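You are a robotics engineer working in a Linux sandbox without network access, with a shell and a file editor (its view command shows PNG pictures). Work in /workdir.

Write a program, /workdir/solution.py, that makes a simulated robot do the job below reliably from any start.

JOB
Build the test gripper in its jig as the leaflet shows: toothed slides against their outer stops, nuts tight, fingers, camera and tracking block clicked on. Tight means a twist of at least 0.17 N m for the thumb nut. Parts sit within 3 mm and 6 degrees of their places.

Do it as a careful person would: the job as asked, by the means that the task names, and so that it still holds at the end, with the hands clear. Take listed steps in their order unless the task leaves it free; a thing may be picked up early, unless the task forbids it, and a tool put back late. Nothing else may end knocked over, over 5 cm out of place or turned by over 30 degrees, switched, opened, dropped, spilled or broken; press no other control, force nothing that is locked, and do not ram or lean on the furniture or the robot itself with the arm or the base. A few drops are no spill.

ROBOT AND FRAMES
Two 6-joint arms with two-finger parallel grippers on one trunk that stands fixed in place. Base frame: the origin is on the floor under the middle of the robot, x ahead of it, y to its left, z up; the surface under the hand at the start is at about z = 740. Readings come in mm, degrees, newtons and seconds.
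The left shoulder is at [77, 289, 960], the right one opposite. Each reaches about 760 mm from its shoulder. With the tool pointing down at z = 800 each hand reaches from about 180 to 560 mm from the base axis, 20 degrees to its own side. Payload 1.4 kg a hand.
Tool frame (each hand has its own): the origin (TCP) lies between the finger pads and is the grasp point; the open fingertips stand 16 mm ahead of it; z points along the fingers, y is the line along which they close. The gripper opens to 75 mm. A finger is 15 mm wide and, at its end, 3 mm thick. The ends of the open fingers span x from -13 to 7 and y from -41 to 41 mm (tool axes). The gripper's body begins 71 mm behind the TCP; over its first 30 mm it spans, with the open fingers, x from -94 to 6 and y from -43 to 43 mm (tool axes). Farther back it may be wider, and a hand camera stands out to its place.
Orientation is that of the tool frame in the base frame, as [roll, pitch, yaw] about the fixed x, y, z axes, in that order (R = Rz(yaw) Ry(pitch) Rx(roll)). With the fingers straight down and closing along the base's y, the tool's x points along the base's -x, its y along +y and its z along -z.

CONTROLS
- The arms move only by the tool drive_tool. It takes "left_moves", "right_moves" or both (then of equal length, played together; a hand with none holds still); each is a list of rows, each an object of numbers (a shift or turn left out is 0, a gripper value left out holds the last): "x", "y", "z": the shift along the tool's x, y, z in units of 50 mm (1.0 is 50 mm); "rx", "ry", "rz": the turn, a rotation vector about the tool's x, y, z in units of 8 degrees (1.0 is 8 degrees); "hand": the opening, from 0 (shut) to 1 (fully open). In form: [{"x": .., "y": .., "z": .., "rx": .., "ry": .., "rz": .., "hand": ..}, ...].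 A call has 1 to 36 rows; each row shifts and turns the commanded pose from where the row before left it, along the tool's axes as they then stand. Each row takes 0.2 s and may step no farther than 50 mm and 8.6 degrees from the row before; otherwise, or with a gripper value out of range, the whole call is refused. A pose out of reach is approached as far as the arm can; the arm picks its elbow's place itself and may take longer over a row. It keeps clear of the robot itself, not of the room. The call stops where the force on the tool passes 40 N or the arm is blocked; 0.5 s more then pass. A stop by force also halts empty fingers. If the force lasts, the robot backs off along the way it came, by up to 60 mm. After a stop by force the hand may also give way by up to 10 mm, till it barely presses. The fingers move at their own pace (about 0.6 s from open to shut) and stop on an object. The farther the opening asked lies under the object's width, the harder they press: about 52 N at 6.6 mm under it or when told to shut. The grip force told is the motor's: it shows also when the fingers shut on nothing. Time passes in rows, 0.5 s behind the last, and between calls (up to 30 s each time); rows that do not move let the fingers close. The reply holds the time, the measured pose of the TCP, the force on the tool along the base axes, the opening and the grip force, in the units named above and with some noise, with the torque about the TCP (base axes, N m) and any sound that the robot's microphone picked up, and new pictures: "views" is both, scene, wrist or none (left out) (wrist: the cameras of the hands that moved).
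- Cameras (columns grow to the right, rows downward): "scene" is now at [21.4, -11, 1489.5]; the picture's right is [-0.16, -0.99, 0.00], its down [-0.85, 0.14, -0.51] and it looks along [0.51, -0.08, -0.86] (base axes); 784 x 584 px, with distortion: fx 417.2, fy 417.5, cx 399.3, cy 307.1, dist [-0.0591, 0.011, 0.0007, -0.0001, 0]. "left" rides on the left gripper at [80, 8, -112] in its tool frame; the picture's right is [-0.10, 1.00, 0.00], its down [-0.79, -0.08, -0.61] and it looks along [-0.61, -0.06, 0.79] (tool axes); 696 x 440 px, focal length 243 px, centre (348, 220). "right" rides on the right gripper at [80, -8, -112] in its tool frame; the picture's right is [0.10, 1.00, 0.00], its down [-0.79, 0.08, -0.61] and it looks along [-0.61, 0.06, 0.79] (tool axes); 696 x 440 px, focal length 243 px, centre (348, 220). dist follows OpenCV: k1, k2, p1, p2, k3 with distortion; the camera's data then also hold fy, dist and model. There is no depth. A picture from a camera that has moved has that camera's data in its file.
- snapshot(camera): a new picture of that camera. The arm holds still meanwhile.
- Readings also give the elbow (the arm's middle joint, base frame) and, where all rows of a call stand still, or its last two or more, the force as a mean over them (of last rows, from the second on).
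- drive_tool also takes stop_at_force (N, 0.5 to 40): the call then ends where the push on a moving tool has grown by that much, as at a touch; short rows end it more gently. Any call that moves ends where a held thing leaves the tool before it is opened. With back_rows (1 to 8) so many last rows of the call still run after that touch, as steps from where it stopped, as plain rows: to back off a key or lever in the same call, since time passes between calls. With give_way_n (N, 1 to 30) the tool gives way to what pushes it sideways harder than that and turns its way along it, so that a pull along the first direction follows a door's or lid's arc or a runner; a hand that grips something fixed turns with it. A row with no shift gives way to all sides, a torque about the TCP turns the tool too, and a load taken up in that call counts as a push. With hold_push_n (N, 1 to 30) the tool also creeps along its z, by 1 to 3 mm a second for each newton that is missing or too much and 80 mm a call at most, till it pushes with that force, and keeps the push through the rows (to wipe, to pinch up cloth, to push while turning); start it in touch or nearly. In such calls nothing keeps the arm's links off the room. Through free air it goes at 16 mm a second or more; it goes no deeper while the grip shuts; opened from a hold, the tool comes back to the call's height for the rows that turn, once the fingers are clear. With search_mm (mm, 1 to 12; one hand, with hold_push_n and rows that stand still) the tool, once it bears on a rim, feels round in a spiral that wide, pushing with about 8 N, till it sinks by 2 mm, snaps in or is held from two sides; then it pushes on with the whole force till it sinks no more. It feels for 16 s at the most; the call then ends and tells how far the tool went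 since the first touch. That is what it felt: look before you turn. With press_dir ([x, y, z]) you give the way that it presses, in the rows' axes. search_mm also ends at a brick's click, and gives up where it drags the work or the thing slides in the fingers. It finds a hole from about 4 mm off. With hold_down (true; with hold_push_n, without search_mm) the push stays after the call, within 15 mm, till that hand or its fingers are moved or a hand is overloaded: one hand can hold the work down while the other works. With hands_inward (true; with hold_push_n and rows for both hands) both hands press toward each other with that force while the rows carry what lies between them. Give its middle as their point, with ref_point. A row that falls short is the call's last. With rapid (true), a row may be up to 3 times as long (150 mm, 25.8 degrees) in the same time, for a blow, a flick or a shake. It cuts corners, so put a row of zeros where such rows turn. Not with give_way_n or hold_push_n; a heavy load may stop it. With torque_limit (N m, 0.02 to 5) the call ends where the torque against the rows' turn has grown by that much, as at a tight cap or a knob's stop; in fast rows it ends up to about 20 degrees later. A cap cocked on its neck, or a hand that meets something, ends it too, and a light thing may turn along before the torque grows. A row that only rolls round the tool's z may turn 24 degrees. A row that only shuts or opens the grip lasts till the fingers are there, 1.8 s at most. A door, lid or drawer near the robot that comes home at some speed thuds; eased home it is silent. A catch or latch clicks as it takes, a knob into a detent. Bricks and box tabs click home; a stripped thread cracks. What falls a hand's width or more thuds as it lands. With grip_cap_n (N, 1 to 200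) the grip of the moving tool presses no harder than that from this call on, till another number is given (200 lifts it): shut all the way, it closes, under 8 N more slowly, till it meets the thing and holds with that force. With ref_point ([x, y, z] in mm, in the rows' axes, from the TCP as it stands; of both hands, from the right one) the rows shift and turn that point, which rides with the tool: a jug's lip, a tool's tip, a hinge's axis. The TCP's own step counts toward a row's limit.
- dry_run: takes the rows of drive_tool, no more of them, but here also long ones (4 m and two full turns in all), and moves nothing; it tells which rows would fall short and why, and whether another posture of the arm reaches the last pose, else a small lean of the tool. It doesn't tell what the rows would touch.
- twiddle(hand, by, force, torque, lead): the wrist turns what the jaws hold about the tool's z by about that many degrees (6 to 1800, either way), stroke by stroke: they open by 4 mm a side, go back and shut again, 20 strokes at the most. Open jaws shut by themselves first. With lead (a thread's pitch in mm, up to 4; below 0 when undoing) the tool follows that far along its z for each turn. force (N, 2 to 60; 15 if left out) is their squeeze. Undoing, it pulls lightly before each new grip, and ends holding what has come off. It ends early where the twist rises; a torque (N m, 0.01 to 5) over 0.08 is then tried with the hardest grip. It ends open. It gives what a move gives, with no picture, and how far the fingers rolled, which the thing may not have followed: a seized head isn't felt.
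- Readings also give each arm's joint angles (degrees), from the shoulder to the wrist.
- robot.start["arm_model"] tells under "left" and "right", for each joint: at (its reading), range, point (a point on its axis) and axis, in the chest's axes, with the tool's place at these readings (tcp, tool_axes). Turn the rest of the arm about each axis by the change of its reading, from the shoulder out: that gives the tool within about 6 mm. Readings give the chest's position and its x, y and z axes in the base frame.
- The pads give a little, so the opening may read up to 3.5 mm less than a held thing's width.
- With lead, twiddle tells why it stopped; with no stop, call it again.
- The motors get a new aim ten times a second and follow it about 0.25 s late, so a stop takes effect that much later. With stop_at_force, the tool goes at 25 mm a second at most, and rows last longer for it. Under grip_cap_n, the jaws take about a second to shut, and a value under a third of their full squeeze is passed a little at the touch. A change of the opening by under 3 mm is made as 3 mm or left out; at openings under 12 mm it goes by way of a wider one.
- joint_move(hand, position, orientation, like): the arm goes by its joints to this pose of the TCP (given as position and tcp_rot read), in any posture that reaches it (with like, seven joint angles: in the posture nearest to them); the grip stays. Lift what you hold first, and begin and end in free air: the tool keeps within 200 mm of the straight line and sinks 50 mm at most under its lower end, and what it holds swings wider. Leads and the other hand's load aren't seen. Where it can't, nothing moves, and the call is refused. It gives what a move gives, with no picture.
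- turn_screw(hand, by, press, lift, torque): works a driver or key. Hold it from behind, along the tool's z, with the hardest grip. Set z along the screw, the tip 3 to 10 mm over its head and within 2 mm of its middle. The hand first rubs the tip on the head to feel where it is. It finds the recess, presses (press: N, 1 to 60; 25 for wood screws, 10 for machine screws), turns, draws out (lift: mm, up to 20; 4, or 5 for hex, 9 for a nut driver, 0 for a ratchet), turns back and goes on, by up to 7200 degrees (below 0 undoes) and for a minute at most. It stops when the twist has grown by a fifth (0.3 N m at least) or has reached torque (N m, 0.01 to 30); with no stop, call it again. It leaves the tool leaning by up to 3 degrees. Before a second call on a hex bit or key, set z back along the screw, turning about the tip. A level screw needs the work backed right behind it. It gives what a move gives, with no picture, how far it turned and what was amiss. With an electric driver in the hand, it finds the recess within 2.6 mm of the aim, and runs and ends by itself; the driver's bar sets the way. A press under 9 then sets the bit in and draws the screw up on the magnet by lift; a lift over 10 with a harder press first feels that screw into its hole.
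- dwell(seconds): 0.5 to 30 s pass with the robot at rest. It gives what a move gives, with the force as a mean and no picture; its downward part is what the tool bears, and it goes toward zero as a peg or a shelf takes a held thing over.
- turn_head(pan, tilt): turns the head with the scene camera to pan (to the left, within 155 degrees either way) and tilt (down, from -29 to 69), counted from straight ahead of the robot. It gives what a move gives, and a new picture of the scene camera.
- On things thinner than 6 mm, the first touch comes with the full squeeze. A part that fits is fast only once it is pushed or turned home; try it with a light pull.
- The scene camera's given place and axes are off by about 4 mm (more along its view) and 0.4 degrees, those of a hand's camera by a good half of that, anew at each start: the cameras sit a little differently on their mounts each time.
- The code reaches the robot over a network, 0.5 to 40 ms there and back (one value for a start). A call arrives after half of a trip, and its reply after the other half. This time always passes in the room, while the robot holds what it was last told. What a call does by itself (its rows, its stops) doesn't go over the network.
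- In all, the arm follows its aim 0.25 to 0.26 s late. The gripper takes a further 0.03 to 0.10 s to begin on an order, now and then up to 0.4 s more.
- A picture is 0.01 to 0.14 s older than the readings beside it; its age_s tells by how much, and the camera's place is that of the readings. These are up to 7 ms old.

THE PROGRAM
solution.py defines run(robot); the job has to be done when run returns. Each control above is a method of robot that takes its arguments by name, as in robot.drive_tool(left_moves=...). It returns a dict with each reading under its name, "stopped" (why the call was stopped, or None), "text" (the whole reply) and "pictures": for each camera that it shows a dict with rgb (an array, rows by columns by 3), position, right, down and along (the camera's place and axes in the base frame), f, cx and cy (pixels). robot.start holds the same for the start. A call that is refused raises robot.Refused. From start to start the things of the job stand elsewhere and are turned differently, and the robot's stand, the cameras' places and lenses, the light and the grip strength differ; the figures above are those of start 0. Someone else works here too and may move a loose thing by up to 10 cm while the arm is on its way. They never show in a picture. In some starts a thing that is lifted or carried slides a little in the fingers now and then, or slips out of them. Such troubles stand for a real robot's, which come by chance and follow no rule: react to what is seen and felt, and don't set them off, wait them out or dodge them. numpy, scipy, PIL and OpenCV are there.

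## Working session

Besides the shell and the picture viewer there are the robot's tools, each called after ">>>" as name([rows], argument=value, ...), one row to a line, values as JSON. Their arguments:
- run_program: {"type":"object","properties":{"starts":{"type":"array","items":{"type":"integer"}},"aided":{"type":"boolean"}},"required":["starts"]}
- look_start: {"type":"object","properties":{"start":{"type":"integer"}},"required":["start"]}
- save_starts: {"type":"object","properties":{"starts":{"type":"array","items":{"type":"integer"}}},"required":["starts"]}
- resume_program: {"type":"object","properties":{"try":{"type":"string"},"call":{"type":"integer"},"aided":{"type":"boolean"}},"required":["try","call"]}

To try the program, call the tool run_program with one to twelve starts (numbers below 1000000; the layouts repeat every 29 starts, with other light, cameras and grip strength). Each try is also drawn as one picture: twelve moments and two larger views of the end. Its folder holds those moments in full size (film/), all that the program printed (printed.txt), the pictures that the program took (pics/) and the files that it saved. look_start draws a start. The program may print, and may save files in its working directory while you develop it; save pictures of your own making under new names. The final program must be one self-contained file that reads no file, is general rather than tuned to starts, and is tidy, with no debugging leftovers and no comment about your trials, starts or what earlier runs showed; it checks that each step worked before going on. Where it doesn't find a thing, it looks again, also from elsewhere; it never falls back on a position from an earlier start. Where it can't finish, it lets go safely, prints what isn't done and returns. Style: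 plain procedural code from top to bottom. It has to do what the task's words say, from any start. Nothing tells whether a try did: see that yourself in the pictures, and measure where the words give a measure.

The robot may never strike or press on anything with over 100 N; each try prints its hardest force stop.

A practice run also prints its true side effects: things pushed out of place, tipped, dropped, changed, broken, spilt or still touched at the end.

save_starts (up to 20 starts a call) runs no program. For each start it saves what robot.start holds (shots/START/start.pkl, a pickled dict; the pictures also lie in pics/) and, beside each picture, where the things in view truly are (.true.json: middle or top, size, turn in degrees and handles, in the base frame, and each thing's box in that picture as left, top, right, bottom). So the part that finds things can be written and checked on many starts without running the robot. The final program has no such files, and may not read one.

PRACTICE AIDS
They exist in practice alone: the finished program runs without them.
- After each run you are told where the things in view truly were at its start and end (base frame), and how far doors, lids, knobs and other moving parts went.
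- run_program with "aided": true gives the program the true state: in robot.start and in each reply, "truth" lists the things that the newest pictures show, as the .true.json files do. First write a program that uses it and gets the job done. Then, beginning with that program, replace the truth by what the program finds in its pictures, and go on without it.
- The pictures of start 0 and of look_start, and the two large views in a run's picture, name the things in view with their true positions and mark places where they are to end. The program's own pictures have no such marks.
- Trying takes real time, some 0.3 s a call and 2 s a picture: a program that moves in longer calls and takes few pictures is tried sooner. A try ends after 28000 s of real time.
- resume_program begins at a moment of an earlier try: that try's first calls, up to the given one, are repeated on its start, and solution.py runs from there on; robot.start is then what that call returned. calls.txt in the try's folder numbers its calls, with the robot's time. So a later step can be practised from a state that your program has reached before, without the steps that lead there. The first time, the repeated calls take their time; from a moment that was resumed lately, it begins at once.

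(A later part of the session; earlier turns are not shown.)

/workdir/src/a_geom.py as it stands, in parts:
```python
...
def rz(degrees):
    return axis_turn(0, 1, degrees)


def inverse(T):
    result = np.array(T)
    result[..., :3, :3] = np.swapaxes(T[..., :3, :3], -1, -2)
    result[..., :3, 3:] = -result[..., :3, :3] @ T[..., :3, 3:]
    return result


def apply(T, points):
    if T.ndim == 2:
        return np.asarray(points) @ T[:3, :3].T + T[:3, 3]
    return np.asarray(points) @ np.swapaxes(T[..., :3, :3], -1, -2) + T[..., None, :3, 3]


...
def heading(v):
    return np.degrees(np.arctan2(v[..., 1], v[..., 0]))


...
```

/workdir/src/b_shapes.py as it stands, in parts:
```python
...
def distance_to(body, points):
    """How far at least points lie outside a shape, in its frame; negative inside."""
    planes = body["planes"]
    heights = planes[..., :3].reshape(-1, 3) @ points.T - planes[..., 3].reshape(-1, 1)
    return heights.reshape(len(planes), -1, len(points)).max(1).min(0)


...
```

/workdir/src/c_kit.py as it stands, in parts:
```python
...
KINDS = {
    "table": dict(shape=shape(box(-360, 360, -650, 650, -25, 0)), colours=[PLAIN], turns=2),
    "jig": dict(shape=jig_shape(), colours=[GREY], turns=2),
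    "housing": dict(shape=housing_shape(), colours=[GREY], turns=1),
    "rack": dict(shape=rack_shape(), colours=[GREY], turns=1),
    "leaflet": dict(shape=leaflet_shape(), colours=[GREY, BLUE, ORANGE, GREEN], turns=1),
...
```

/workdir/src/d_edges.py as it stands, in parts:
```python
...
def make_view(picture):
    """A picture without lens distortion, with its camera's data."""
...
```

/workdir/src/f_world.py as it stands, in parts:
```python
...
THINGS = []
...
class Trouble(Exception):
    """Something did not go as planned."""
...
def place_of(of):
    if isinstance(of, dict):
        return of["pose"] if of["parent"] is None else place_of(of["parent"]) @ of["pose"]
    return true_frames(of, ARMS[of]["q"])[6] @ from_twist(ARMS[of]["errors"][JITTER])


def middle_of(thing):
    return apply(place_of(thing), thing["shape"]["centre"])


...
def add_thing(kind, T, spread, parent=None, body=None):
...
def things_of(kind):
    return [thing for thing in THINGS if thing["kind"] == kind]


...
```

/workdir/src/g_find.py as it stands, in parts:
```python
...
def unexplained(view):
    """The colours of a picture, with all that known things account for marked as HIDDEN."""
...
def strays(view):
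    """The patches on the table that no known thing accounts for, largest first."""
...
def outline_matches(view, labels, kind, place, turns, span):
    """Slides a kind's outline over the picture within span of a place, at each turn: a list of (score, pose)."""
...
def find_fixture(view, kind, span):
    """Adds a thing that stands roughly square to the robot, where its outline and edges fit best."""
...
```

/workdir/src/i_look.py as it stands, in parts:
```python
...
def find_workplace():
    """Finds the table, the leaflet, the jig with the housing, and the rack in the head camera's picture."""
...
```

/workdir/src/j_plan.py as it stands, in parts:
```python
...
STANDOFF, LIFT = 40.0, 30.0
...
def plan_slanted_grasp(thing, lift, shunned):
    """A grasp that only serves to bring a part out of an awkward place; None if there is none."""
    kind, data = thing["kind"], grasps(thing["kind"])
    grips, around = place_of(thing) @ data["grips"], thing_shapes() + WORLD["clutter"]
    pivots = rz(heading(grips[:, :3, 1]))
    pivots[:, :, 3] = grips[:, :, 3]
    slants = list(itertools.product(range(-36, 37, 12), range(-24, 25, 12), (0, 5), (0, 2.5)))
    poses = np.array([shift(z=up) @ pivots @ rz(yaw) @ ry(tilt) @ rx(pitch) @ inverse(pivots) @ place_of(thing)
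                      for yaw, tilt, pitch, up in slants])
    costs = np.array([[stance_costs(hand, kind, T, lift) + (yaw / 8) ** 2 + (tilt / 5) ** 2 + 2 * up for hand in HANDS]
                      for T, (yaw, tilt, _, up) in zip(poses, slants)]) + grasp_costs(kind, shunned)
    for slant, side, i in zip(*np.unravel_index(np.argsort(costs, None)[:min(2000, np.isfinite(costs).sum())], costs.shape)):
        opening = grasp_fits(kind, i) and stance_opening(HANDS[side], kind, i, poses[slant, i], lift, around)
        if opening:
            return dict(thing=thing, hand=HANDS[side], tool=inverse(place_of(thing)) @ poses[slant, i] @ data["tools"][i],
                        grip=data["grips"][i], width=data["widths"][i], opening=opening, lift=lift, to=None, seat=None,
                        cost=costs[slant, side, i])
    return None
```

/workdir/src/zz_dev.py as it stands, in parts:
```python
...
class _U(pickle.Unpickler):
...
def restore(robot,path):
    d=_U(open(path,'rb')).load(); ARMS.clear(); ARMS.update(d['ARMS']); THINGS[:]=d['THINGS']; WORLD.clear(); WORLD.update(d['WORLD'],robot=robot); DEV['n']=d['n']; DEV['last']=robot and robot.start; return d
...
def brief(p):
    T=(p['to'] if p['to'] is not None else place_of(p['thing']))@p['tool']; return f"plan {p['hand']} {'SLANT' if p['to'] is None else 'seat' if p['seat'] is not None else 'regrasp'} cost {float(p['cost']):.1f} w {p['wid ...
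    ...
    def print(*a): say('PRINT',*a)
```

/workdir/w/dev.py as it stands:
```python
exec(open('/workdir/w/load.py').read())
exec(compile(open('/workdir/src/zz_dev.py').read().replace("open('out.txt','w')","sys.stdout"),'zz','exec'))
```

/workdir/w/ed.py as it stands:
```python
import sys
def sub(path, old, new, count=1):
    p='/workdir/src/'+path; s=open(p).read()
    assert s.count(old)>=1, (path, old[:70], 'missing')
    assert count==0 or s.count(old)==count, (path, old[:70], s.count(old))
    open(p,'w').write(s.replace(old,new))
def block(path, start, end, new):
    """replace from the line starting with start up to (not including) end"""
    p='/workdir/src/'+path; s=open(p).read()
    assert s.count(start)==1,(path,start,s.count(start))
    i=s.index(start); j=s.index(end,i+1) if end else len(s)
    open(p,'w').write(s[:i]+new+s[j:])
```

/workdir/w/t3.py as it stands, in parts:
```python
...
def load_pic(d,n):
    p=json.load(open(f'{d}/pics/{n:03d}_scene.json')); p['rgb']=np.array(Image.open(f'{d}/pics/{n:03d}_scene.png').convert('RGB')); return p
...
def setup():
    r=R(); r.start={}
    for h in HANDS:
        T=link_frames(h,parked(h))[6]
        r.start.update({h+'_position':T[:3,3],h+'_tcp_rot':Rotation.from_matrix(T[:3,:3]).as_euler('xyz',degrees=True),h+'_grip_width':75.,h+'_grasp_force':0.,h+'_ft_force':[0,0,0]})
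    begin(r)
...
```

```bash
cd /workdir; cat src/g_find.py
```

```text
# ---------------------------------------------------------------------------
# Finding things: what differs from the table's colour is matched against the parts' shapes
# ---------------------------------------------------------------------------

LYING = [3, 3, 0.3, 0.4, 0.4, 7]  # how well a thing is placed by its outline alone, and what the table leaves open
PROPPED = [3, 3, 4, 7, 7, 7]


def on_level(view, pixels, z):
    """Where the sight lines through pixels meet a level."""
    camera = camera_located(view)[0]
    flat = (np.asarray(pixels, float) - view["centre"]) / view["f"]
    rays = np.concatenate([flat, np.ones(flat.shape[:-1] + (1,))], -1) @ camera[:3, :3].T
    return camera[:3, 3] + rays * (z - camera[2, 3]) / np.minimum(rays[..., 2:], -0.05)


def mask_of(view, shapes, grow=0):
    mask = silhouette(view, seen_from(camera_located(view)[0], shapes))
    kernel = cv2.getStructuringElement(cv2.MORPH_ELLIPSE, (2 * abs(grow) + 1,) * 2)
    return (cv2.dilate if grow > 0 else cv2.erode)(mask, kernel) > 0


def colours(view):
    """Each pixel's colour as against the table round it; HIDDEN where an arm may be."""
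    if "colours" not in view:
        logs = np.log(cv2.GaussianBlur(view["rgb"].astype(np.float32), (0, 0), 0.9) + 4)
        tints = np.dstack([logs[..., 0] - logs[..., 1], logs[..., 2] - logs[..., 1], logs.mean(2)])
        arms = [pair for hand in HANDS for pair in arm_shapes(hand)[bool(held_by(hand)):]
                if hand != view["camera"] or pair[0] is not CAMERA_CASE]
        covered = mask_of(view, arms, 3)
        view["table"] = mask_of(view, [(thing["shape"], thing["pose"]) for thing in things_of("table")], -3)
        bare = view["table"] & ~covered & ~mask_of(view, fixed_shapes())
        tints -= np.median(tints[bare] if bare.sum() > 500 else tints[~covered], axis=0)
        bare = (bare & (np.hypot(tints[..., 0], tints[..., 1]) < 0.06) & (tints[..., 2] > -0.9)).astype(np.float32)
        tints -= cv2.blur(tints * bare[..., None], (81, 81)) / (cv2.blur(bare, (81, 81))[..., None] + 0.02)
        red, blue, light = np.moveaxis(tints, 2, 0)
        grey = (blue > 0.075) | (light < -1.0) | (light > 0.25)
        if view["camera"] == "scene":
            grey |= np.abs(light - cv2.medianBlur(np.ascontiguousarray(light), 5)) > 0.08
        view["colours"] = np.select([covered, red > np.where(blue < -0.2, 0.36, 0.2), (red < -0.2) & (blue > 0.3),
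                                     red < -0.28, blue < -0.2, grey],
                                    [HIDDEN, ORANGE, BLUE, GREEN, YELLOW, GREY], PLAIN).astype(np.uint8)
    return view["colours"]


def fixed_shapes():
    return [(thing["shape"], place_of(thing)) for thing in THINGS if thing["kind"] in ("jig", "housing", "leaflet")]


def having(labels, wanted):
    return np.isin(np.arange(HIDDEN + 1), wanted)[labels]


def unexplained(view):
    """The colours of a picture, with all that known things account for marked as HIDDEN."""
    labels = colours(view).copy()
    for thing in THINGS:
        if thing["kind"] != "table":
            own = having(labels, [GREY] + KINDS[thing["kind"]]["colours"]) | (thing["kind"] == "leaflet")
            labels[own & mask_of(view, [(thing["shape"], place_of(thing))], 3)] = HIDDEN
    return labels


def strays(view):
    """The patches on the table that no known thing accounts for, largest first."""
    labels = unexplained(view)
    odd = (labels != PLAIN) & (labels != HIDDEN) & view["table"]
    odd = cv2.morphologyEx(odd.astype(np.uint8), cv2.MORPH_OPEN, np.ones((3, 3), np.uint8))
    count, parts, _, middles = cv2.connectedComponentsWithStats(cv2.dilate(odd, np.ones((3, 3), np.uint8)))
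    eye, patches = camera_located(view)[0], []
    for i in range(1, count):
        pixels = np.argwhere((parts == i) & (odd > 0))
        place = on_level(view, middles[i], TABLE + 10)
        depth = (place - eye[:3, 3]) @ eye[:3, 2]
        area = len(pixels) * (depth / view["f"]) ** 2 * depth / length(place - eye[:3, 3])
        if area > 110:
            shares = np.bincount(labels[tuple(pixels.T)], minlength=HIDDEN) / len(pixels)
            patches.append(dict(place=place, area=area, pixels=pixels[:, ::-1], colours=np.flatnonzero(shares > 0.2)))
    return sorted(patches, key=lambda patch: -patch["area"])


def colour_fill(view, kind, T):
    """The share of a thing's unhidden outline that has its colours, and the share that is unhidden."""
    body = KINDS[kind]["shape"]
    seen = inverse(camera_located(view)[0]) @ T
    pixels = np.argwhere(silhouette(view, [(body, seen)]))
    if len(pixels) < 8:
        return 0.0, 0.0
    pixels = pixels[thinned(len(pixels), 300)]
    rays = unit(np.c_[(pixels[:, ::-1] - view["centre"]) / view["f"], np.ones(len(pixels))])
    labels = colours(view)[tuple(pixels.T)]
    front = rays * (length(apply(seen, body["centre"])) - 0.3 * body["reach"])
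    shown = (labels != HIDDEN) & ~hidden(front, blockers(view, (body, T)), 0.0)
    inside = in_picture(view, project(view, apply(seen, body["hull"]))).mean()
    return having(labels[shown], KINDS[kind]["colours"]).sum() / max(shown.sum(), 1), shown.mean() * inside


def tone_error(view, kind, T):
    """How badly the light and dark spots of a part fit the picture, from 0 to 1; the pose is in the camera's frame."""
    marks = KINDS[kind].get("tones", np.zeros((0, 7)))
    points, normals = apply(T, marks[:, :3]), marks[:, 3:6] @ T[:3, :3].T
    shown = (dot(normals, unit(points)) < -0.3) & in_picture(view, project(view, points))
    shown &= ~hidden(points + 0.7 * normals, blockers(view) + [(KINDS[kind]["shape"], T)], -0.2)
    tone, normals = marks[shown, 6], normals[shown]
    if not tone.any():
        return 0.1
    light = sample(view["smooth"], project(view, points[shown])).mean(-1)
    weights = np.exp(6 * normals @ normals.T) * tone
    return np.abs(np.clip((light * weights.sum(1) / (weights @ light) - 0.45) / 0.4, 0, 1) - tone).mean()


def outline_matches(view, labels, kind, place, turns, span):
    """Slides a kind's outline over the picture within span of a place, at each turn: a list of (score, pose)."""
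    body, back = KINDS[kind]["shape"], inverse(camera_located(view)[0])
    seen = apply(back, place)
    per_mm = view["f"] / seen[2] * length(seen) / seen[2]
    zoom = min(1.0, 28 / (body["reach"] * per_mm))
    half, slack = int(1.15 * body["reach"] * per_mm * zoom) + 3, int(span * per_mm * zoom) + 1
    worth = having(labels, KINDS[kind]["colours"]) - np.float32(0.8) * (labels == PLAIN)
    pixel = project(view, seen)
    window = cv2.warpAffine(cv2.blur(worth, (round(1 / zoom),) * 2), np.c_[zoom * np.eye(2), half + slack - zoom * pixel],
                            (2 * (half + slack) + 1,) * 2)
    matches = []
    for turn in turns:
        T = shift(*place[:2] - apply(turn, body["centre"])[:2], TABLE) @ turn
        middle = apply(T, body["centre"])
        small = dict(f=view["f"] * zoom, centre=half + zoom * (view["centre"] - project(view, apply(back, middle))))
        outline = silhouette(small, [(body, back @ T)], (2 * half + 1,) * 2).astype(np.float32)
        _, score, _, at = cv2.minMaxLoc(cv2.matchTemplate(window, outline, cv2.TM_CCORR))
        matches.append((score / zoom ** 2, T, middle, pixel + (np.array(at) - slack) / zoom))
    scores, poses, middles, pixels = (np.array(column) for column in zip(*matches))
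    poses[:, :3, 3] += on_level(view, pixels, middles[:, 2:]) - middles
    return [(scores[i], poses[i]) for i in np.argsort(-scores)]


def fit_guess(view, kind, T, spread):
    """Fits a part that is not yet known to a picture, from a guess of its pose; None if it does not show."""
    guess = dict(shape=KINDS[kind]["shape"], pose=T, parent=None)
    fit = fit_located(view, guess["shape"], (T, located(None)[1]), doubt_about(guess, np.eye(4), spread))
    if fit:
        fit.update(kind=kind, place=camera_located(view)[0] @ fit["pose"])
    return fit


def overlap(view, labels, patch, kind, T):
    """How well a part's outline and a patch cover each other, from 0 to 1."""
    outline = mask_of(view, [(KINDS[kind]["shape"], T)])
    own = having(labels, KINDS[kind]["colours"])
    left_out = (own & ~outline)[patch["pixels"][:, 1], patch["pixels"][:, 0]].sum()
    return (own & outline).sum() / max(1, ((own | (labels == PLAIN)) & outline).sum() + left_out)


def guesses_for(view, labels, patch):
    """The kinds and poses whose outlines fit a patch about equally well."""
    guesses = []
    for kind, data in KINDS.items():
        if "grips" in data and data["colours"][0] in patch["colours"]:
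            for rest in resting_poses(kind):
                turns = rz(np.arange(0, 360 / data["turns"] if abs(rest[2, 2]) > 0.99 else 360, 10.0)) @ rest
                found = outline_matches(view, labels, kind, patch["place"], turns, 8 + 0.3 * np.sqrt(patch["area"]))
                for _ in range(4):
                    guesses += [(score, kind, T) for score, T in found[:1]]
                    found = [(score, T) for score, T in found if gap(T, guesses[-1][2])[1] > 25]
    best = max([score for score, _, _ in guesses], default=0)
    return [(kind, T) for score, kind, T in guesses if score > 0.8 * best > 0]


def recognise(view, patch):
    """Adds the part that best explains a patch to the known things; None if no part does."""
    labels, fits = unexplained(view), []
    for kind, T in guesses_for(view, labels, patch):
        beside = clearance([(KINDS[kind]["shape"], T)], thing_shapes(*things_of("table")), 5) < 3
        spread = PROPPED if beside else LYING
        fit = fit_guess(view, kind, T, spread)
        if fit:
            fit.update(spread=spread, overlap=overlap(view, labels, patch, kind, fit["place"]))
            fit["merit"] += fit["overlap"] - 1.5 * tone_error(view, kind, fit["pose"])
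            fits.append(fit)
    longest = max([fit["length"] for fit in fits], default=0)

    def rank(fit):
        may_lie = KINDS[fit["kind"]].get("lies") or fit["kind"] in WORLD["handled"]
        unlikely = 0 if fit["place"][2, 2] > 0.9 else 0.03 if may_lie else 0.2
        return fit["merit"] - (fit["met"] - 0.3) * (1 - fit["length"] / longest) / 2 - unlikely

    best = max(fits, key=rank, default=None)
    if best and best["overlap"] > 0.6 and best["met"] > 0.5 and best["merit"] > 1.08:
        thing = add_thing(best["kind"], best["place"], np.multiply(best["spread"], [3, 3, 1, 1, 1, 2]))
        if best["spread"] is LYING:
            thing["pose"] = lying_flat(thing)
        return thing
    return None


def lying_flat(thing):
    """A part's pose if it lay level on the table, in the way of lying that it is nearest to."""
    T, body = place_of(thing), thing["shape"]
    ups = np.array([rest[2] for rest in resting_poses(thing["kind"])])[:, :3] @ alike(thing["kind"])[:, :3, :3]
    up = max(ups.reshape(-1, 3) @ T[:3, :3].T, key=lambda up: up[2])
    T = about(apply(T, body["centre"]), turn_onto(up, UP)) @ T
    return shift(z=TABLE - apply(T, body["hull"])[:, 2].min()) @ T


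def find_fixture(view, kind, span):
    """Adds a thing that stands roughly square to the robot, where its outline and edges fit best."""
    labels, turns = unexplained(view), rz(np.arange(-120, -59, 4.0))
    matches = [outline_matches(view, labels, kind, patch["place"], turns, span)[0]
               for patch in strays(view) if patch["area"] > 2000]
    if not matches:
        raise Trouble(f"the {kind} was not found")
    place = apply(max(matches, key=lambda match: match[0])[1], KINDS[kind]["shape"]["centre"])
    return add_thing(kind, outline_matches(view, labels, kind, place, turns, 20)[0][1], [8, 8, 0.05, 0.05, 0.05, 4])
```

```bash
cd /workdir; cat src/i_look.py; head -30 runs/050_start27/out.txt | cut -c1-200
```

```text
# ---------------------------------------------------------------------------
# Looking: choosing where a hand camera goes, and keeping the list of things up to date
# ---------------------------------------------------------------------------

SIGHT_TURNS = np.array([rz(azimuth) @ ry(90 + slope) @ rz(roll) for azimuth in range(0, 360, 15)
                        for slope in (12, 24, 38, 52, 66, 80) for roll in range(0, 360, 20)])


def snapshot(camera):
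    return dict(make_view(call("snapshot", camera=camera)["pictures"][camera]), camera=camera)


def is_loose(thing):
    return "grips" in KINDS[thing["kind"]] and thing["parent"] is None


def play_of(thing):
    """The covariance by which a thing may have slid since it was last seen. Between the jaws it sinks and swings."""
    if not is_held(thing) or "play" in thing:
        return doubt_about(thing, np.eye(4), thing.get("play", np.zeros(6)))
    sinking = np.r_[place_of(thing["parent"])[2, :3] * [3, 0, 3], 0, 0, 0]
    A = adjoint(inverse(thing["pose"]) @ shift(z=6))
    return A @ (variance([1, 0.3, 1, 0.5, 6, 0.5]) + np.outer(sinking, sinking)) @ A.T


def measure(view, thing):
    """Takes in where a picture shows a thing. Returns True if it is there, False if not, None if it can't be told."""
    fit, play = fit_located(view, thing["shape"], located(thing)), play_of(thing)
    enough = 0.45 - KINDS[thing["kind"]].get("faint", 0)

    def is_good(fit):
        return fit and fit["met"] > enough and fit["surprise"] < 35

    thing["met"] = fit["met"] if fit else 0.0
    if not fit:
        return None
    slid = fit_located(view, thing["shape"], located(thing), play) if play.any() else None
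    if (is_good(slid) and slid["met"] > fit["met"] + 0.05 + 0.014 * length(slid["twist"])
            and likelihood(slid, play) > likelihood(slid) + 2):
        say('   SLID',thing['kind'],slid['twist'],round(fit['met'],2),round(slid['met'],2))
        WORLD["cov"][thing["slot"], thing["slot"]] += play
        fit, thing["met"] = slid, slid["met"]
    if is_good(fit):
        take_in(fit)
        return True
    fill, shown = colour_fill(view, thing["kind"], place_of(thing))
    return False if shown > 0.5 and (fit["met"] < enough - 0.12 or fill < 0.25) else None


def look(camera):
    """A new picture, in which the known things are measured. Loose parts that are plainly gone are forgotten.
    A false fit spoils those that follow it, so where some fail, they are made again in another order."""
    view = snapshot(camera)
    back = inverse(camera_located(view)[0])
    ahead = []
    for thing in THINGS:
        seen = apply(back, middle_of(thing))
        thing.update(seen=None, range=length(seen))
        near = camera == "scene" or thing["range"] < 250 + 2 * thing["shape"]["reach"]
        if near and seen[2] > 0 and thing["kind"] not in ("table", "leaflet"):
            ahead.append(thing)
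    before, passes = belief(), []
    for order in (lambda thing: (thing["kind"] != "housing", -thing["shape"]["reach"]),
                  lambda thing: (not is_loose(thing), thing["range"])):
        believe(*before)
        results = [(thing, measure(view, thing)) for thing in sorted(ahead, key=order)]
        passes.append((sum(thing["met"] for thing in ahead), results, belief()))
        if camera == "scene" or all(seen or not thing["met"] for thing, seen in results):
            break
    _, results, best = max(passes, key=lambda outcome: outcome[0])
    DEV['ms']=[f"{t['kind'][:4]}{'' if r else '?' if r is None else '!'}{t['met']*100:.0f}" for t,r in results if t['met'] and (camera!='scene' or not r)]+[str([round(p[0],2) for p in passes])]*(len(passes)>1)
    believe(*best)
    for thing, seen in results:
        thing["seen"] = seen
        if seen is False and is_loose(thing):
            forget(thing)
            WORLD["clutter"].append((thing["shape"], thing["pose"]))
    return view


def go_and_look(hand, target, cost, distances=(130, 165, 200, 240, 290)):
    """Looks at a point from the free viewpoint of least cost(sight directions, distances, joint readings)."""
    mount = CAMERA_MOUNT[hand] @ from_twist(ARMS[hand]["errors"][MOUNT])
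    eyes = np.vstack([shift(*target) @ SIGHT_TURNS @ shift(z=-distance) for distance in distances])
    eyes, tools = np.vstack([eyes, eyes]), np.vstack([eyes @ rx(-aside) @ inverse(mount) for aside in (14, 27)])
    q = joints_for(hand, tools) - ARMS[hand]["errors"][ZERO]
    usable = np.flatnonzero(joint_room(q) > 6)
    usable = usable[apply(tools[usable], HAND_CORNERS)[..., 2].min(1) > TABLE + 35]
    usable = usable[trunk_room(hand, q[usable]) > 5]
    around, tries = surroundings(hand), 0
    sight_lines = eyes[:, None, :3, 3] + np.linspace(0, 0.75, 6)[:, None] * (target - eyes[:, None, :3, 3])
    for body, T in around[1][bool(held_by(OTHER[hand])):]:
        usable = usable[least_distances(body, T, apply(tools[usable], HAND_CORNERS)) > 40]
        usable = usable[least_distances(body, T, sight_lines[usable]) > 5]
    eyes, tools, q = eyes[usable], tools[usable], q[usable]
    costs = cost(eyes[:, :3, 2], np.linalg.norm(eyes[:, :3, 3] - target, axis=1), q)
    for i in np.argsort(costs + 0.05 * np.abs(q - ARMS[hand]["q"]).max(1))[:600]:
        reading = readings_for(hand, tools[i])
        short_of_it = np.array([[0, 0, length(eyes[i][:3, 3] - target) - 30]])
        if (joint_room(reading) > 3 and room_at(hand, reading, around, None, 25.0) > 20
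                and not hidden(short_of_it, seen_from(eyes[i], thing_shapes() + around[1]), 4.0)[0]):
            path, tries = free_path(hand, reading, None), tries + 1
            if path:
                move(hand, path, TRAVEL)
                return look(hand)
            if tries > 5:
                break
    raise Trouble(f"the {hand} camera found no place to look from")


def sight_cost(azimuth, slope, distance=150):
    """Prefers to look along an azimuth, sloping down so far, from about a distance."""
    way = (rz(azimuth) @ ry(slope))[:3, 0]
    return lambda sights, distances, q: angle_between(sights, way) + 0.2 * np.abs(distances - distance)


def hand_for(point):
    return "left" if point[1] > 0 else "right"


def bearing(hand, point):
    return heading(point - shoulder(hand))


def find_workplace():
    """Finds the table, the leaflet, the jig with the housing, and the rack in the head camera's picture."""
    view = snapshot("scene")
    THINGS.clear()

    def settle(thing):
        fit = fit_located(view, thing["shape"], located(thing))
        if not fit or fit["met"] < 0.22:
            raise Trouble(f"the {thing['kind']} was not found")
        thing["pose"] = thing["pose"] @ from_twist(fit["twist"] * [1, 1, 0, 0, 0, 1])

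    settle(add_thing("table", shift(630, 0, TABLE), [25, 60, 0.01, 0.01, 0.01, 0.7]))
    settle(find_fixture(view, "leaflet", 130))
    jig = find_fixture(view, "jig", 30)
    WORLD["housing"] = add_thing("housing", np.eye(4), [0.5, 0.5, 0.1, 0.1, 0.1, 0.5], jig)
    WORLD["built"] = dict(housing=WORLD["housing"])
    for thing in (WORLD["housing"], jig):
        if not measure(view, thing):
            raise Trouble(f"the {thing['kind']} was not found")
    rack = find_fixture(view, "rack", 30)
    if not measure(view, rack):
        settle(rack)
    note_clutter(view)


def measure_mount(view):
    """Takes in where a hand camera sits, from the open jaws in its picture."""
    T, rates = relative(camera_located(view), located(view["camera"]))
    fit = fit_edges(view, OPEN_JAWS, T, rates @ WORLD["cov"] @ rates.T, [])
    if not fit or fit["met"] < 0.5:
        return False
    take_in(dict(fit, rates=rates, floor=variance([0.2, 0.2, 0.4, 0.3, 0.3, 0.3])))
    return True


def calibrate(hand):
    """Learns an arm's reading errors by looking at the housing from postures that differ widely."""
    target, postures, mounted = middle_of(WORLD["housing"]), [], measure_mount(snapshot(hand))

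    def cost(sights, distances, q):
        novelty = np.min([np.linalg.norm(q - other, axis=1) for other in postures], 0) if postures else 0
        return angle_between(sights, -UP) * (0.2 if postures else 1) - novelty + 3 * np.maximum(20 - joint_room(q), 0)

    for attempt in range(12):
        view = go_and_look(hand, target, cost, (170, 210) if postures else (260 + 10 * attempt,))
        mounted = mounted or measure_mount(view)
        if WORLD["housing"]["seen"]:
            postures.append(ARMS[hand]["q"])
        if len(postures) == 6 and mounted:
            return park(hand)
    raise Trouble(f"the {hand} camera does not see the housing where it should be")


def note_clutter(view):
    """Keeps the arms off whatever stands on the table and is not known."""
    patches, WORLD["clutter"] = strays(view), []
    for patch in patches:
        feet = np.vstack([on_level(view, patch["pixels"], TABLE + z)[:, :2] for z in (8, 0.3 * np.sqrt(patch["area"]))])
        corners = cv2.boxPoints(cv2.minAreaRect(feet.astype(np.float32))).astype(float)
        height = min(75.0, 20 + 1.2 * np.sqrt(patch["area"]))
        body = shape(prism(corners[ConvexHull(corners).vertices] - patch["place"][:2], 0, height))
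        WORLD["clutter"].append((body, shift(*patch["place"][:2], TABLE)))
    return patches


def identify(view, places):
    """Recognises the patches that a hand camera sees whole and from near, close to one of the places."""
    eye = camera_located(view)[0][:3, 3]
    covered = cv2.dilate((colours(view) == HIDDEN).astype(np.uint8), np.ones((3, 3), np.uint8))
    tried = []
    while True:
        patch = next((patch for patch in strays(view) if patch["area"] > 200 and length(patch["place"] - eye) < 300
                      and any(length(patch["place"] - place) < 45 for place in places)
                      and all(length(patch["place"] - place) > 3 for place in tried)
                      and in_picture(view, patch["pixels"], 2).all()
                      and covered[patch["pixels"][:, 1], patch["pixels"][:, 0]].mean() < 0.02), None)
        if patch is None:
            return
        tried.append(patch["place"])
        thing = recognise(view, patch)
        if thing and not measure(view, thing):
            forget(thing)


def examine(place, attempt):
    """Looks at a place from above, from another side with each attempt."""
    hand = hand_for(place)
    park(OTHER[hand])
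    return go_and_look(hand, place, sight_cost(bearing(hand, place) + (0, 60, -60)[attempt % 3], 62, 190))


def take_stock(patience=2):
    """Compares the head camera's picture with what is known, and has so many close looks at each thing that is not."""
    for hand in HANDS:
        park(hand)
    scene = look("scene")
    while True:
        places = [patch["place"] for patch in note_clutter(scene)]
        WORLD["examined"] = [old for old in WORLD["examined"] if any(length(old - place) < 20 for place in places)]
        looks = [(sum(length(place - old) < 20 for old in WORLD["examined"]), place) for place in places]
        looks = [(count, place) for count, place in looks if count < patience]
        if not looks:
            return
        count, place = min(looks, key=lambda pair: (hand_for(pair[1]), pair[0], pair[1][1]))
        WORLD["examined"].append(place)
        with contextlib.suppress(Trouble):
            identify(examine(place, count), places)


def find_card():
    """The card stands in the rack, where the head camera can't tell it from its holder."""
    card = add_thing("card", place_of(things_of("rack")[0]) @ CARD_IN_RACK, [1.5, 1.5, 0.7, 3, 3, 2])
    place, hand = middle_of(card), hand_for(middle_of(card))
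    park(OTHER[hand])
    for turn in (-40, 40, 0):
        go_and_look(hand, place, sight_cost(turn, 45))
        if card["seen"] is not None:
            return
    forget(card)


def find_bore(pinion):
    """The teeth leave three ways open in which the pinion's square bore may lie; a look into it tells which."""
    for attempt in range(3):
        place, up = middle_of(pinion), place_of(pinion)[:3, 2]
        hand = hand_for(place)
        park(OTHER[hand])
        view = go_and_look(hand, place, lambda sights, distances, q: (
            np.abs(wrap(angle_between(sights, up), 180)) + 0.2 * np.abs(distances - 130 - 35 * attempt)))
        T = inverse(camera_located(view)[0]) @ place_of(pinion)
        x, y = np.meshgrid(*[np.linspace(-6, 6, 61)] * 2)
        face = lifted(np.c_[x.ravel(), y.ravel()], 18.5 if T[:3, 2] @ T[:3, 3] < 0 else 0.5)
        light = sample(view["smooth"], project(view, apply(T, face))).mean(-1).reshape(x.shape)
        along_y, along_x = np.gradient(np.log(light + 15))
        slopes = (along_x + 1j * along_y)[np.hypot(x, y) < 5.3]
        squareness = np.average(np.exp(4j * np.angle(slopes)), weights=np.abs(slopes) ** 1.5 + 1e-9)
        say('  bore',pinion['seen'],abs(squareness),np.degrees(np.angle(squareness)) / 4)
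        if pinion["seen"] and abs(squareness) > 0.3:
            pinion["pose"] = pinion["pose"] @ rz(30 * round(np.degrees(np.angle(squareness)) / 120))
            return


[5 t6 r7] PRINT Trouble: the left camera found no place to look from.
[6 t10 r8] PRINT Trouble: the left arm found no free way.
[7 t13 r9] PRINT Trouble: the left arm found no free way.
[8 t15 r9] PRINT Trouble: the left arm found no free way.
[9 t19 r10] PRINT Trouble: the left arm found no free way.
[10 t21 r11] PRINT Trouble: the left arm found no free way.
[11 t23 r12] PRINT Trouble: the left arm found no free way.
[11 t23 r12] PRINT Stopped, as too many tries have failed. Not done: servo, driver card, guide deck, pinion, left slide, right slide, cover, far thumb nut, near thumb nut, tracking block, wrist camera
[12 t25 r13] END
```

View /workdir/runs/050_start27/film.png

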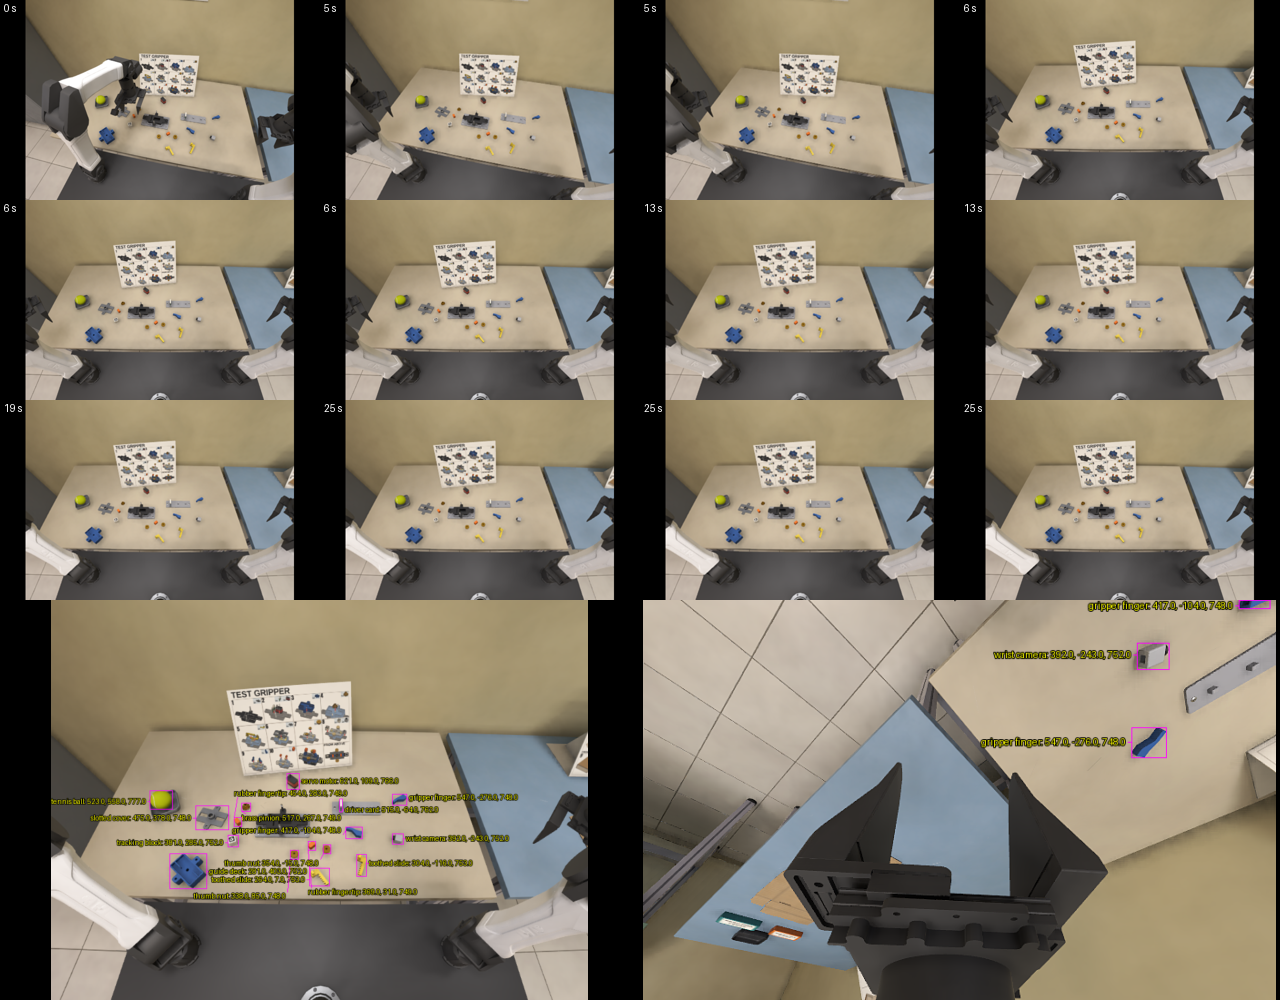

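```bash
cd /workdir; cat w/t3.py; ls runs/050_start27/pics | head; python3 w/t3.py 050_start27:$(ls runs/050_start27/pics | grep scene.png | sed -n 2p | cut -c1-3)
```

```text
"""t3.py RUNDIR pic : find_workplace offline on a saved scene picture"""
exec(open('/workdir/w/dev.py').read())
import json
from PIL import Image
def load_pic(d,n):
    p=json.load(open(f'{d}/pics/{n:03d}_scene.json')); p['rgb']=np.array(Image.open(f'{d}/pics/{n:03d}_scene.png').convert('RGB')); return p
class R: pass
def setup():
    r=R(); r.start={}
    for h in HANDS:
        T=link_frames(h,parked(h))[6]
        r.start.update({h+'_position':T[:3,3],h+'_tcp_rot':Rotation.from_matrix(T[:3,:3]).as_euler('xyz',degrees=True),h+'_grip_width':75.,h+'_grasp_force':0.,h+'_ft_force':[0,0,0]})
    begin(r)
_fl=fit_located
def fit_located(view,body,where,extra=0.0):
    f=_fl(view,body,where,extra)
    k=next((k for k in KINDS if KINDS[k]['shape'] is body),None)
    if VERB: print('  fit',k,f and (round(f['met'],2),round(f['surprise'],1),f['twist'].round(1)),where[0][:3,3].round(),round(heading(where[0][:3,0])))
    return f
VERB=True
if __name__=='__main__':
  for a in sys.argv[1:]:
    d,n=a.split(':'); pic=load_pic('runs/'+d,int(n)); setup()
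    snapshot=lambda c: dict(make_view(pic),camera=c)
    print(a)
    try: find_workplace()
    except Trouble as e: print('TROUBLE',e)
    v=snapshot('scene')
    S=blockers(v); C=inverse(camera_located(v)[0])
    im=v['rgb'].copy()
    for t in THINGS:
        m=mask_of(v,[(t['shape'],place_of(t))]).astype(np.uint8)
        cs,_=cv2.findContours(m,cv2.RETR_EXTERNAL,cv2.CHAIN_APPROX_NONE); cv2.drawContours(im,cs,-1,(255,0,0),1)
    Image.fromarray(im[60:480,100:700]).resize((1500,1050),Image.BICUBIC).save(f'/workdir/w/s_{d[-2:]}.png')
000_left.json
000_left.png
000_right.json
000_right.png
000_scene.json
000_scene.png
004_scene.json
004_scene.png
005_scene.json
005_scene.png
050_start27:004
  fit table (0.75, 10.5, array([-58.6, 138.8,  -0.7,   0.5,  -0. ,  -0. ])) [630.   0. 740.] 0
  fit leaflet (0.46, 8.8, array([ 4.9, 29.6, -1.6,  0.2, -0.1,  1.8])) [  5. 157. 740.] -92
  fit housing (0.76, 0.3, array([-0.8,  2.5, -0.5,  0.1,  0.1,  1.8])) [449. 138. 740.] -92
  fit jig (0.71, 0.0, array([-0.5,  0.1, -0.5,  0. ,  0. , -0. ])) [450. 138. 740.] -90
  fit rack (0.51, 0.6, array([ 0.2, -1.2,  0.5,  0.1, -0.2,  3.1])) [ 520. -111.  740.] -92
```

View /workdir/w/s_27.png

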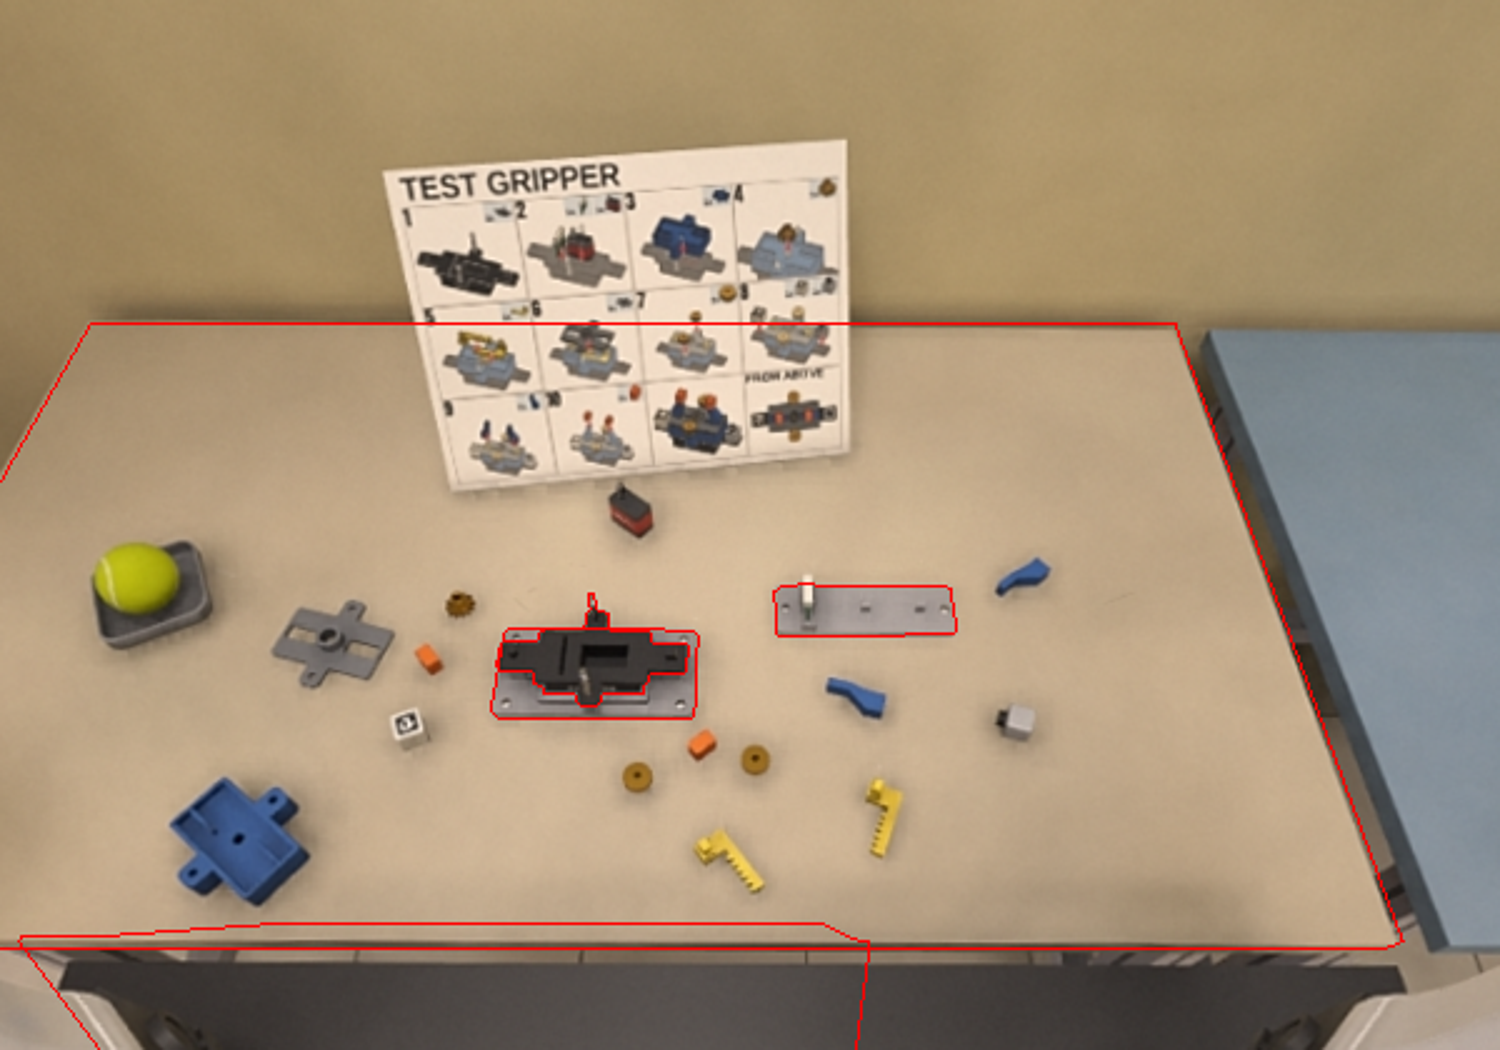

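```bash
cd /workdir/w; cat > e3.py <<'EOF'
from ed import *
block('g_find.py','def find_fixture(view, kind, span):',None,'''def find_fixture(view, kind, span):
    """Adds a thing that stands on the table roughly square to the robot, where its outline fits best."""
    labels, turns, body = unexplained(view), rz(np.arange(-120, -59, 4.0)), KINDS[kind]["shape"]
    table = things_of("table")[0]
    matches = [outline_matches(view, labels, kind, patch["place"], turns, span)[0]
               for patch in strays(view) if patch["area"] > 2000]
    matches = [(score, T) for score, T in matches
               if distance_to(table["shape"], apply(inverse(table["pose"]) @ T, body["hull"] * [1, 1, 0])).max() < 60]
    if not matches:
        raise Trouble(f"the {kind} was not found")
    place = apply(max(matches, key=lambda match: match[0])[1], body["centre"])
    return add_thing(kind, outline_matches(view, labels, kind, place, turns, 20)[0][1], [8, 8, 0.05, 0.05, 0.05, 4])


''')
EOF
python3 e3.py; cd ..; cat > w/t8.py <<'EOF'
exec(open('/workdir/w/t3.py').read().replace("__name__=='__main__'","False"))
VERB=False
for d in sorted(glob.glob('runs/04[79]_start*')+glob.glob('runs/050_start*'),key=lambda d:int(d.split('start')[1])):
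    n=int(sorted(glob.glob(d+'/pics/*_scene.png'))[1].split('/')[-1][:3]); pic=load_pic(d,n); setup()
    snapshot=lambda c: dict(make_view(pic),camera=c)
    try: find_workplace(); e=''
    except Trouble as err: e=str(err)
    print(d[5:],e,[(t['kind'][:3],*place_of(t)[:2,3].round().astype(int).tolist(),round(heading(place_of(t)[:3,0]))) for t in THINGS if t['kind']!='housing'])
EOF
python3 w/t8.py
```

```text
047_start0  [('tab', 668, -69, 0), ('lea', 801, -66, -86), ('jig', 550, -70, -90), ('rac', 618, -320, -90)]
047_start1  [('tab', 615, 30, 0), ('lea', 738, 5, -88), ('jig', 491, 30, -91), ('rac', 558, -218, -90)]
047_start2  [('tab', 663, -64, 0), ('lea', 746, -156, -89), ('jig', 547, -65, -90), ('rac', 615, -314, -88)]
047_start3  [('tab', 615, -21, 0), ('lea', 749, -14, -89), ('jig', 494, -21, -90), ('rac', 563, -269, -90)]
047_start4  [('tab', 621, -20, 0), ('lea', 693, 75, -89), ('jig', 501, -20, -90), ('rac', 571, -269, -91)]
047_start5  [('tab', 658, 25, 0), ('lea', 785, 1, -88), ('jig', 540, 26, -91), ('rac', 609, -225, -91)]
047_start6  [('tab', 610, 84, 0), ('lea', 757, 156, -92), ('jig', 493, 83, -90), ('rac', 561, -167, -91)]
047_start7  [('tab', 609, 79, 0), ('lea', 725, 47, -90), ('jig', 488, 79, -91), ('rac', 556, -172, -90)]
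050_start8  [('tab', 669, -65, 0), ('lea', 775, -151, -104), ('jig', 549, -66, -91), ('rac', 615, -315, -91)]
050_start9  [('tab', 622, -73, 0), ('lea', 782, -9, -88), ('jig', 504, -74, -90), ('rac', 575, -324, -90)]
050_start10  [('tab', 613, 90, 0), ('lea', 759, 151, -96), ('jig', 494, 89, -90), ('rac', 564, -161, -89)]
050_start11  [('tab', 615, -15, 0), ('lea', 716, 116, -101), ('jig', 494, -15, -90), ('rac', 562, -265, -91)]
049_start12  [('tab', 614, -74, 0), ('lea', 748, -81, -93), ('jig', 494, -76, -90), ('rac', 566, -326, -90)]
049_start13  [('tab', 667, -71, 0), ('lea', 770, 43, -92), ('jig', 552, -71, -90), ('rac', 621, -323, -90)]
049_start14  [('tab', 658, 84, 0), ('lea', 807, -28, -92), ('jig', 541, 83, -90), ('rac', 611, -168, -90)]
049_start15  [('tab', 610, 84, 0), ('lea', 765, 47, -98), ('jig', 493, 84, -90), ('rac', 562, -167, -90)]
049_start16  [('tab', 611, -125, 0), ('lea', 731, -233, -100), ('jig', 494, -126, -90), ('rac', 563, -376, -91)]
049_start17  [('tab', 617, -24, 0), ('lea', 751, -48, -81), ('jig', 499, -23, -90), ('rac', 570, -272, -90)]
049_start18  [('tab', 618, -17, 0), ('lea', 725, -31, -105), ('jig', 497, -17, -90), ('rac', 567, -266, -90)]
049_start19  [('tab', 674, -23, 0), ('lea', 806, -25, -85), ('jig', 554, -23, -90), ('rac', 623, -273, -91)]
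050_start20  [('tab', 611, -31, 0), ('lea', 684, 31, -91), ('jig', 493, -30, -90), ('rac', 560, -279, -91)]
050_start21  [('tab', 620, -27, 0), ('lea', 786, -51, -91), ('jig', 502, -27, -90), ('rac', 572, -279, -90)]
050_start22  [('tab', 614, -16, 0), ('lea', 770, 58, -89), ('jig', 494, -16, -90), ('rac', 563, -266, -91)]
050_start23  [('tab', 619, -74, 0), ('lea', 752, -123, -85), ('jig', 499, -74, -90), ('rac', 567, -324, -91)]
050_start24  [('tab', 612, 33, 0), ('lea', 777, -25, -90), ('jig', 496, 32, -90), ('rac', 567, -219, -90)]
050_start25  [('tab', 719, -74, 0), ('lea', 833, -53, -82), ('jig', 600, -74, -90), ('rac', 670, -323, -91)]
050_start26  [('tab', 616, 80, 0), ('lea', 754, 152, -86), ('jig', 496, 79, -90), ('rac', 566, -171, -90)]
050_start27  [('tab', 571, 139, 0), ('lea', 705, 103, -84), ('jig', 450, 139, -90), ('rac', 519, -111, -89)]
```

```bash
cd /workdir; cat > w/t9.py <<'EOF'
exec(open('/workdir/w/dev.py').read())
restore(None,'runs/050_start25/ck_s9.pkl')
thing=things_of('block')[0]; print(middle_of(thing),heading(place_of(thing)[:3,0]))
src=open('/workdir/src/j_plan.py').read()
for rng in ('range(-36, 37, 12), range(-36, 37, 12), (0, 5), (0, 3, 6)','range(-36, 37, 12), range(-48, 49, 12), (0, 5), (0, 3, 6, 9)'):
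  for lim in (2000,20000):
    exec(src.replace('range(-36, 37, 12), range(-24, 25, 12), (0, 5), (0, 2.5)',rng).replace('min(2000','min(%d'%lim))
    t0=time.time(); p=plan_slanted_grasp(thing,LIFT,[])
    print(rng,lim,p and (brief(p),(place_of(thing)@p['tool'])[:3]),time.time()-t0)
EOF
python3 w/t9.py
```

```text
[718.52 -68.92 752.01] -123.57351044776634
range(-36, 37, 12), range(-36, 37, 12), (0, 5), (0, 3, 6) 2000 None 2.1269969940185547
range(-36, 37, 12), range(-36, 37, 12), (0, 5), (0, 3, 6) 20000 None 2.0371124744415283
range(-36, 37, 12), range(-48, 49, 12), (0, 5), (0, 3, 6, 9) 2000 None 7.094359874725342
range(-36, 37, 12), range(-48, 49, 12), (0, 5), (0, 3, 6, 9) 20000 None 7.020124435424805
```

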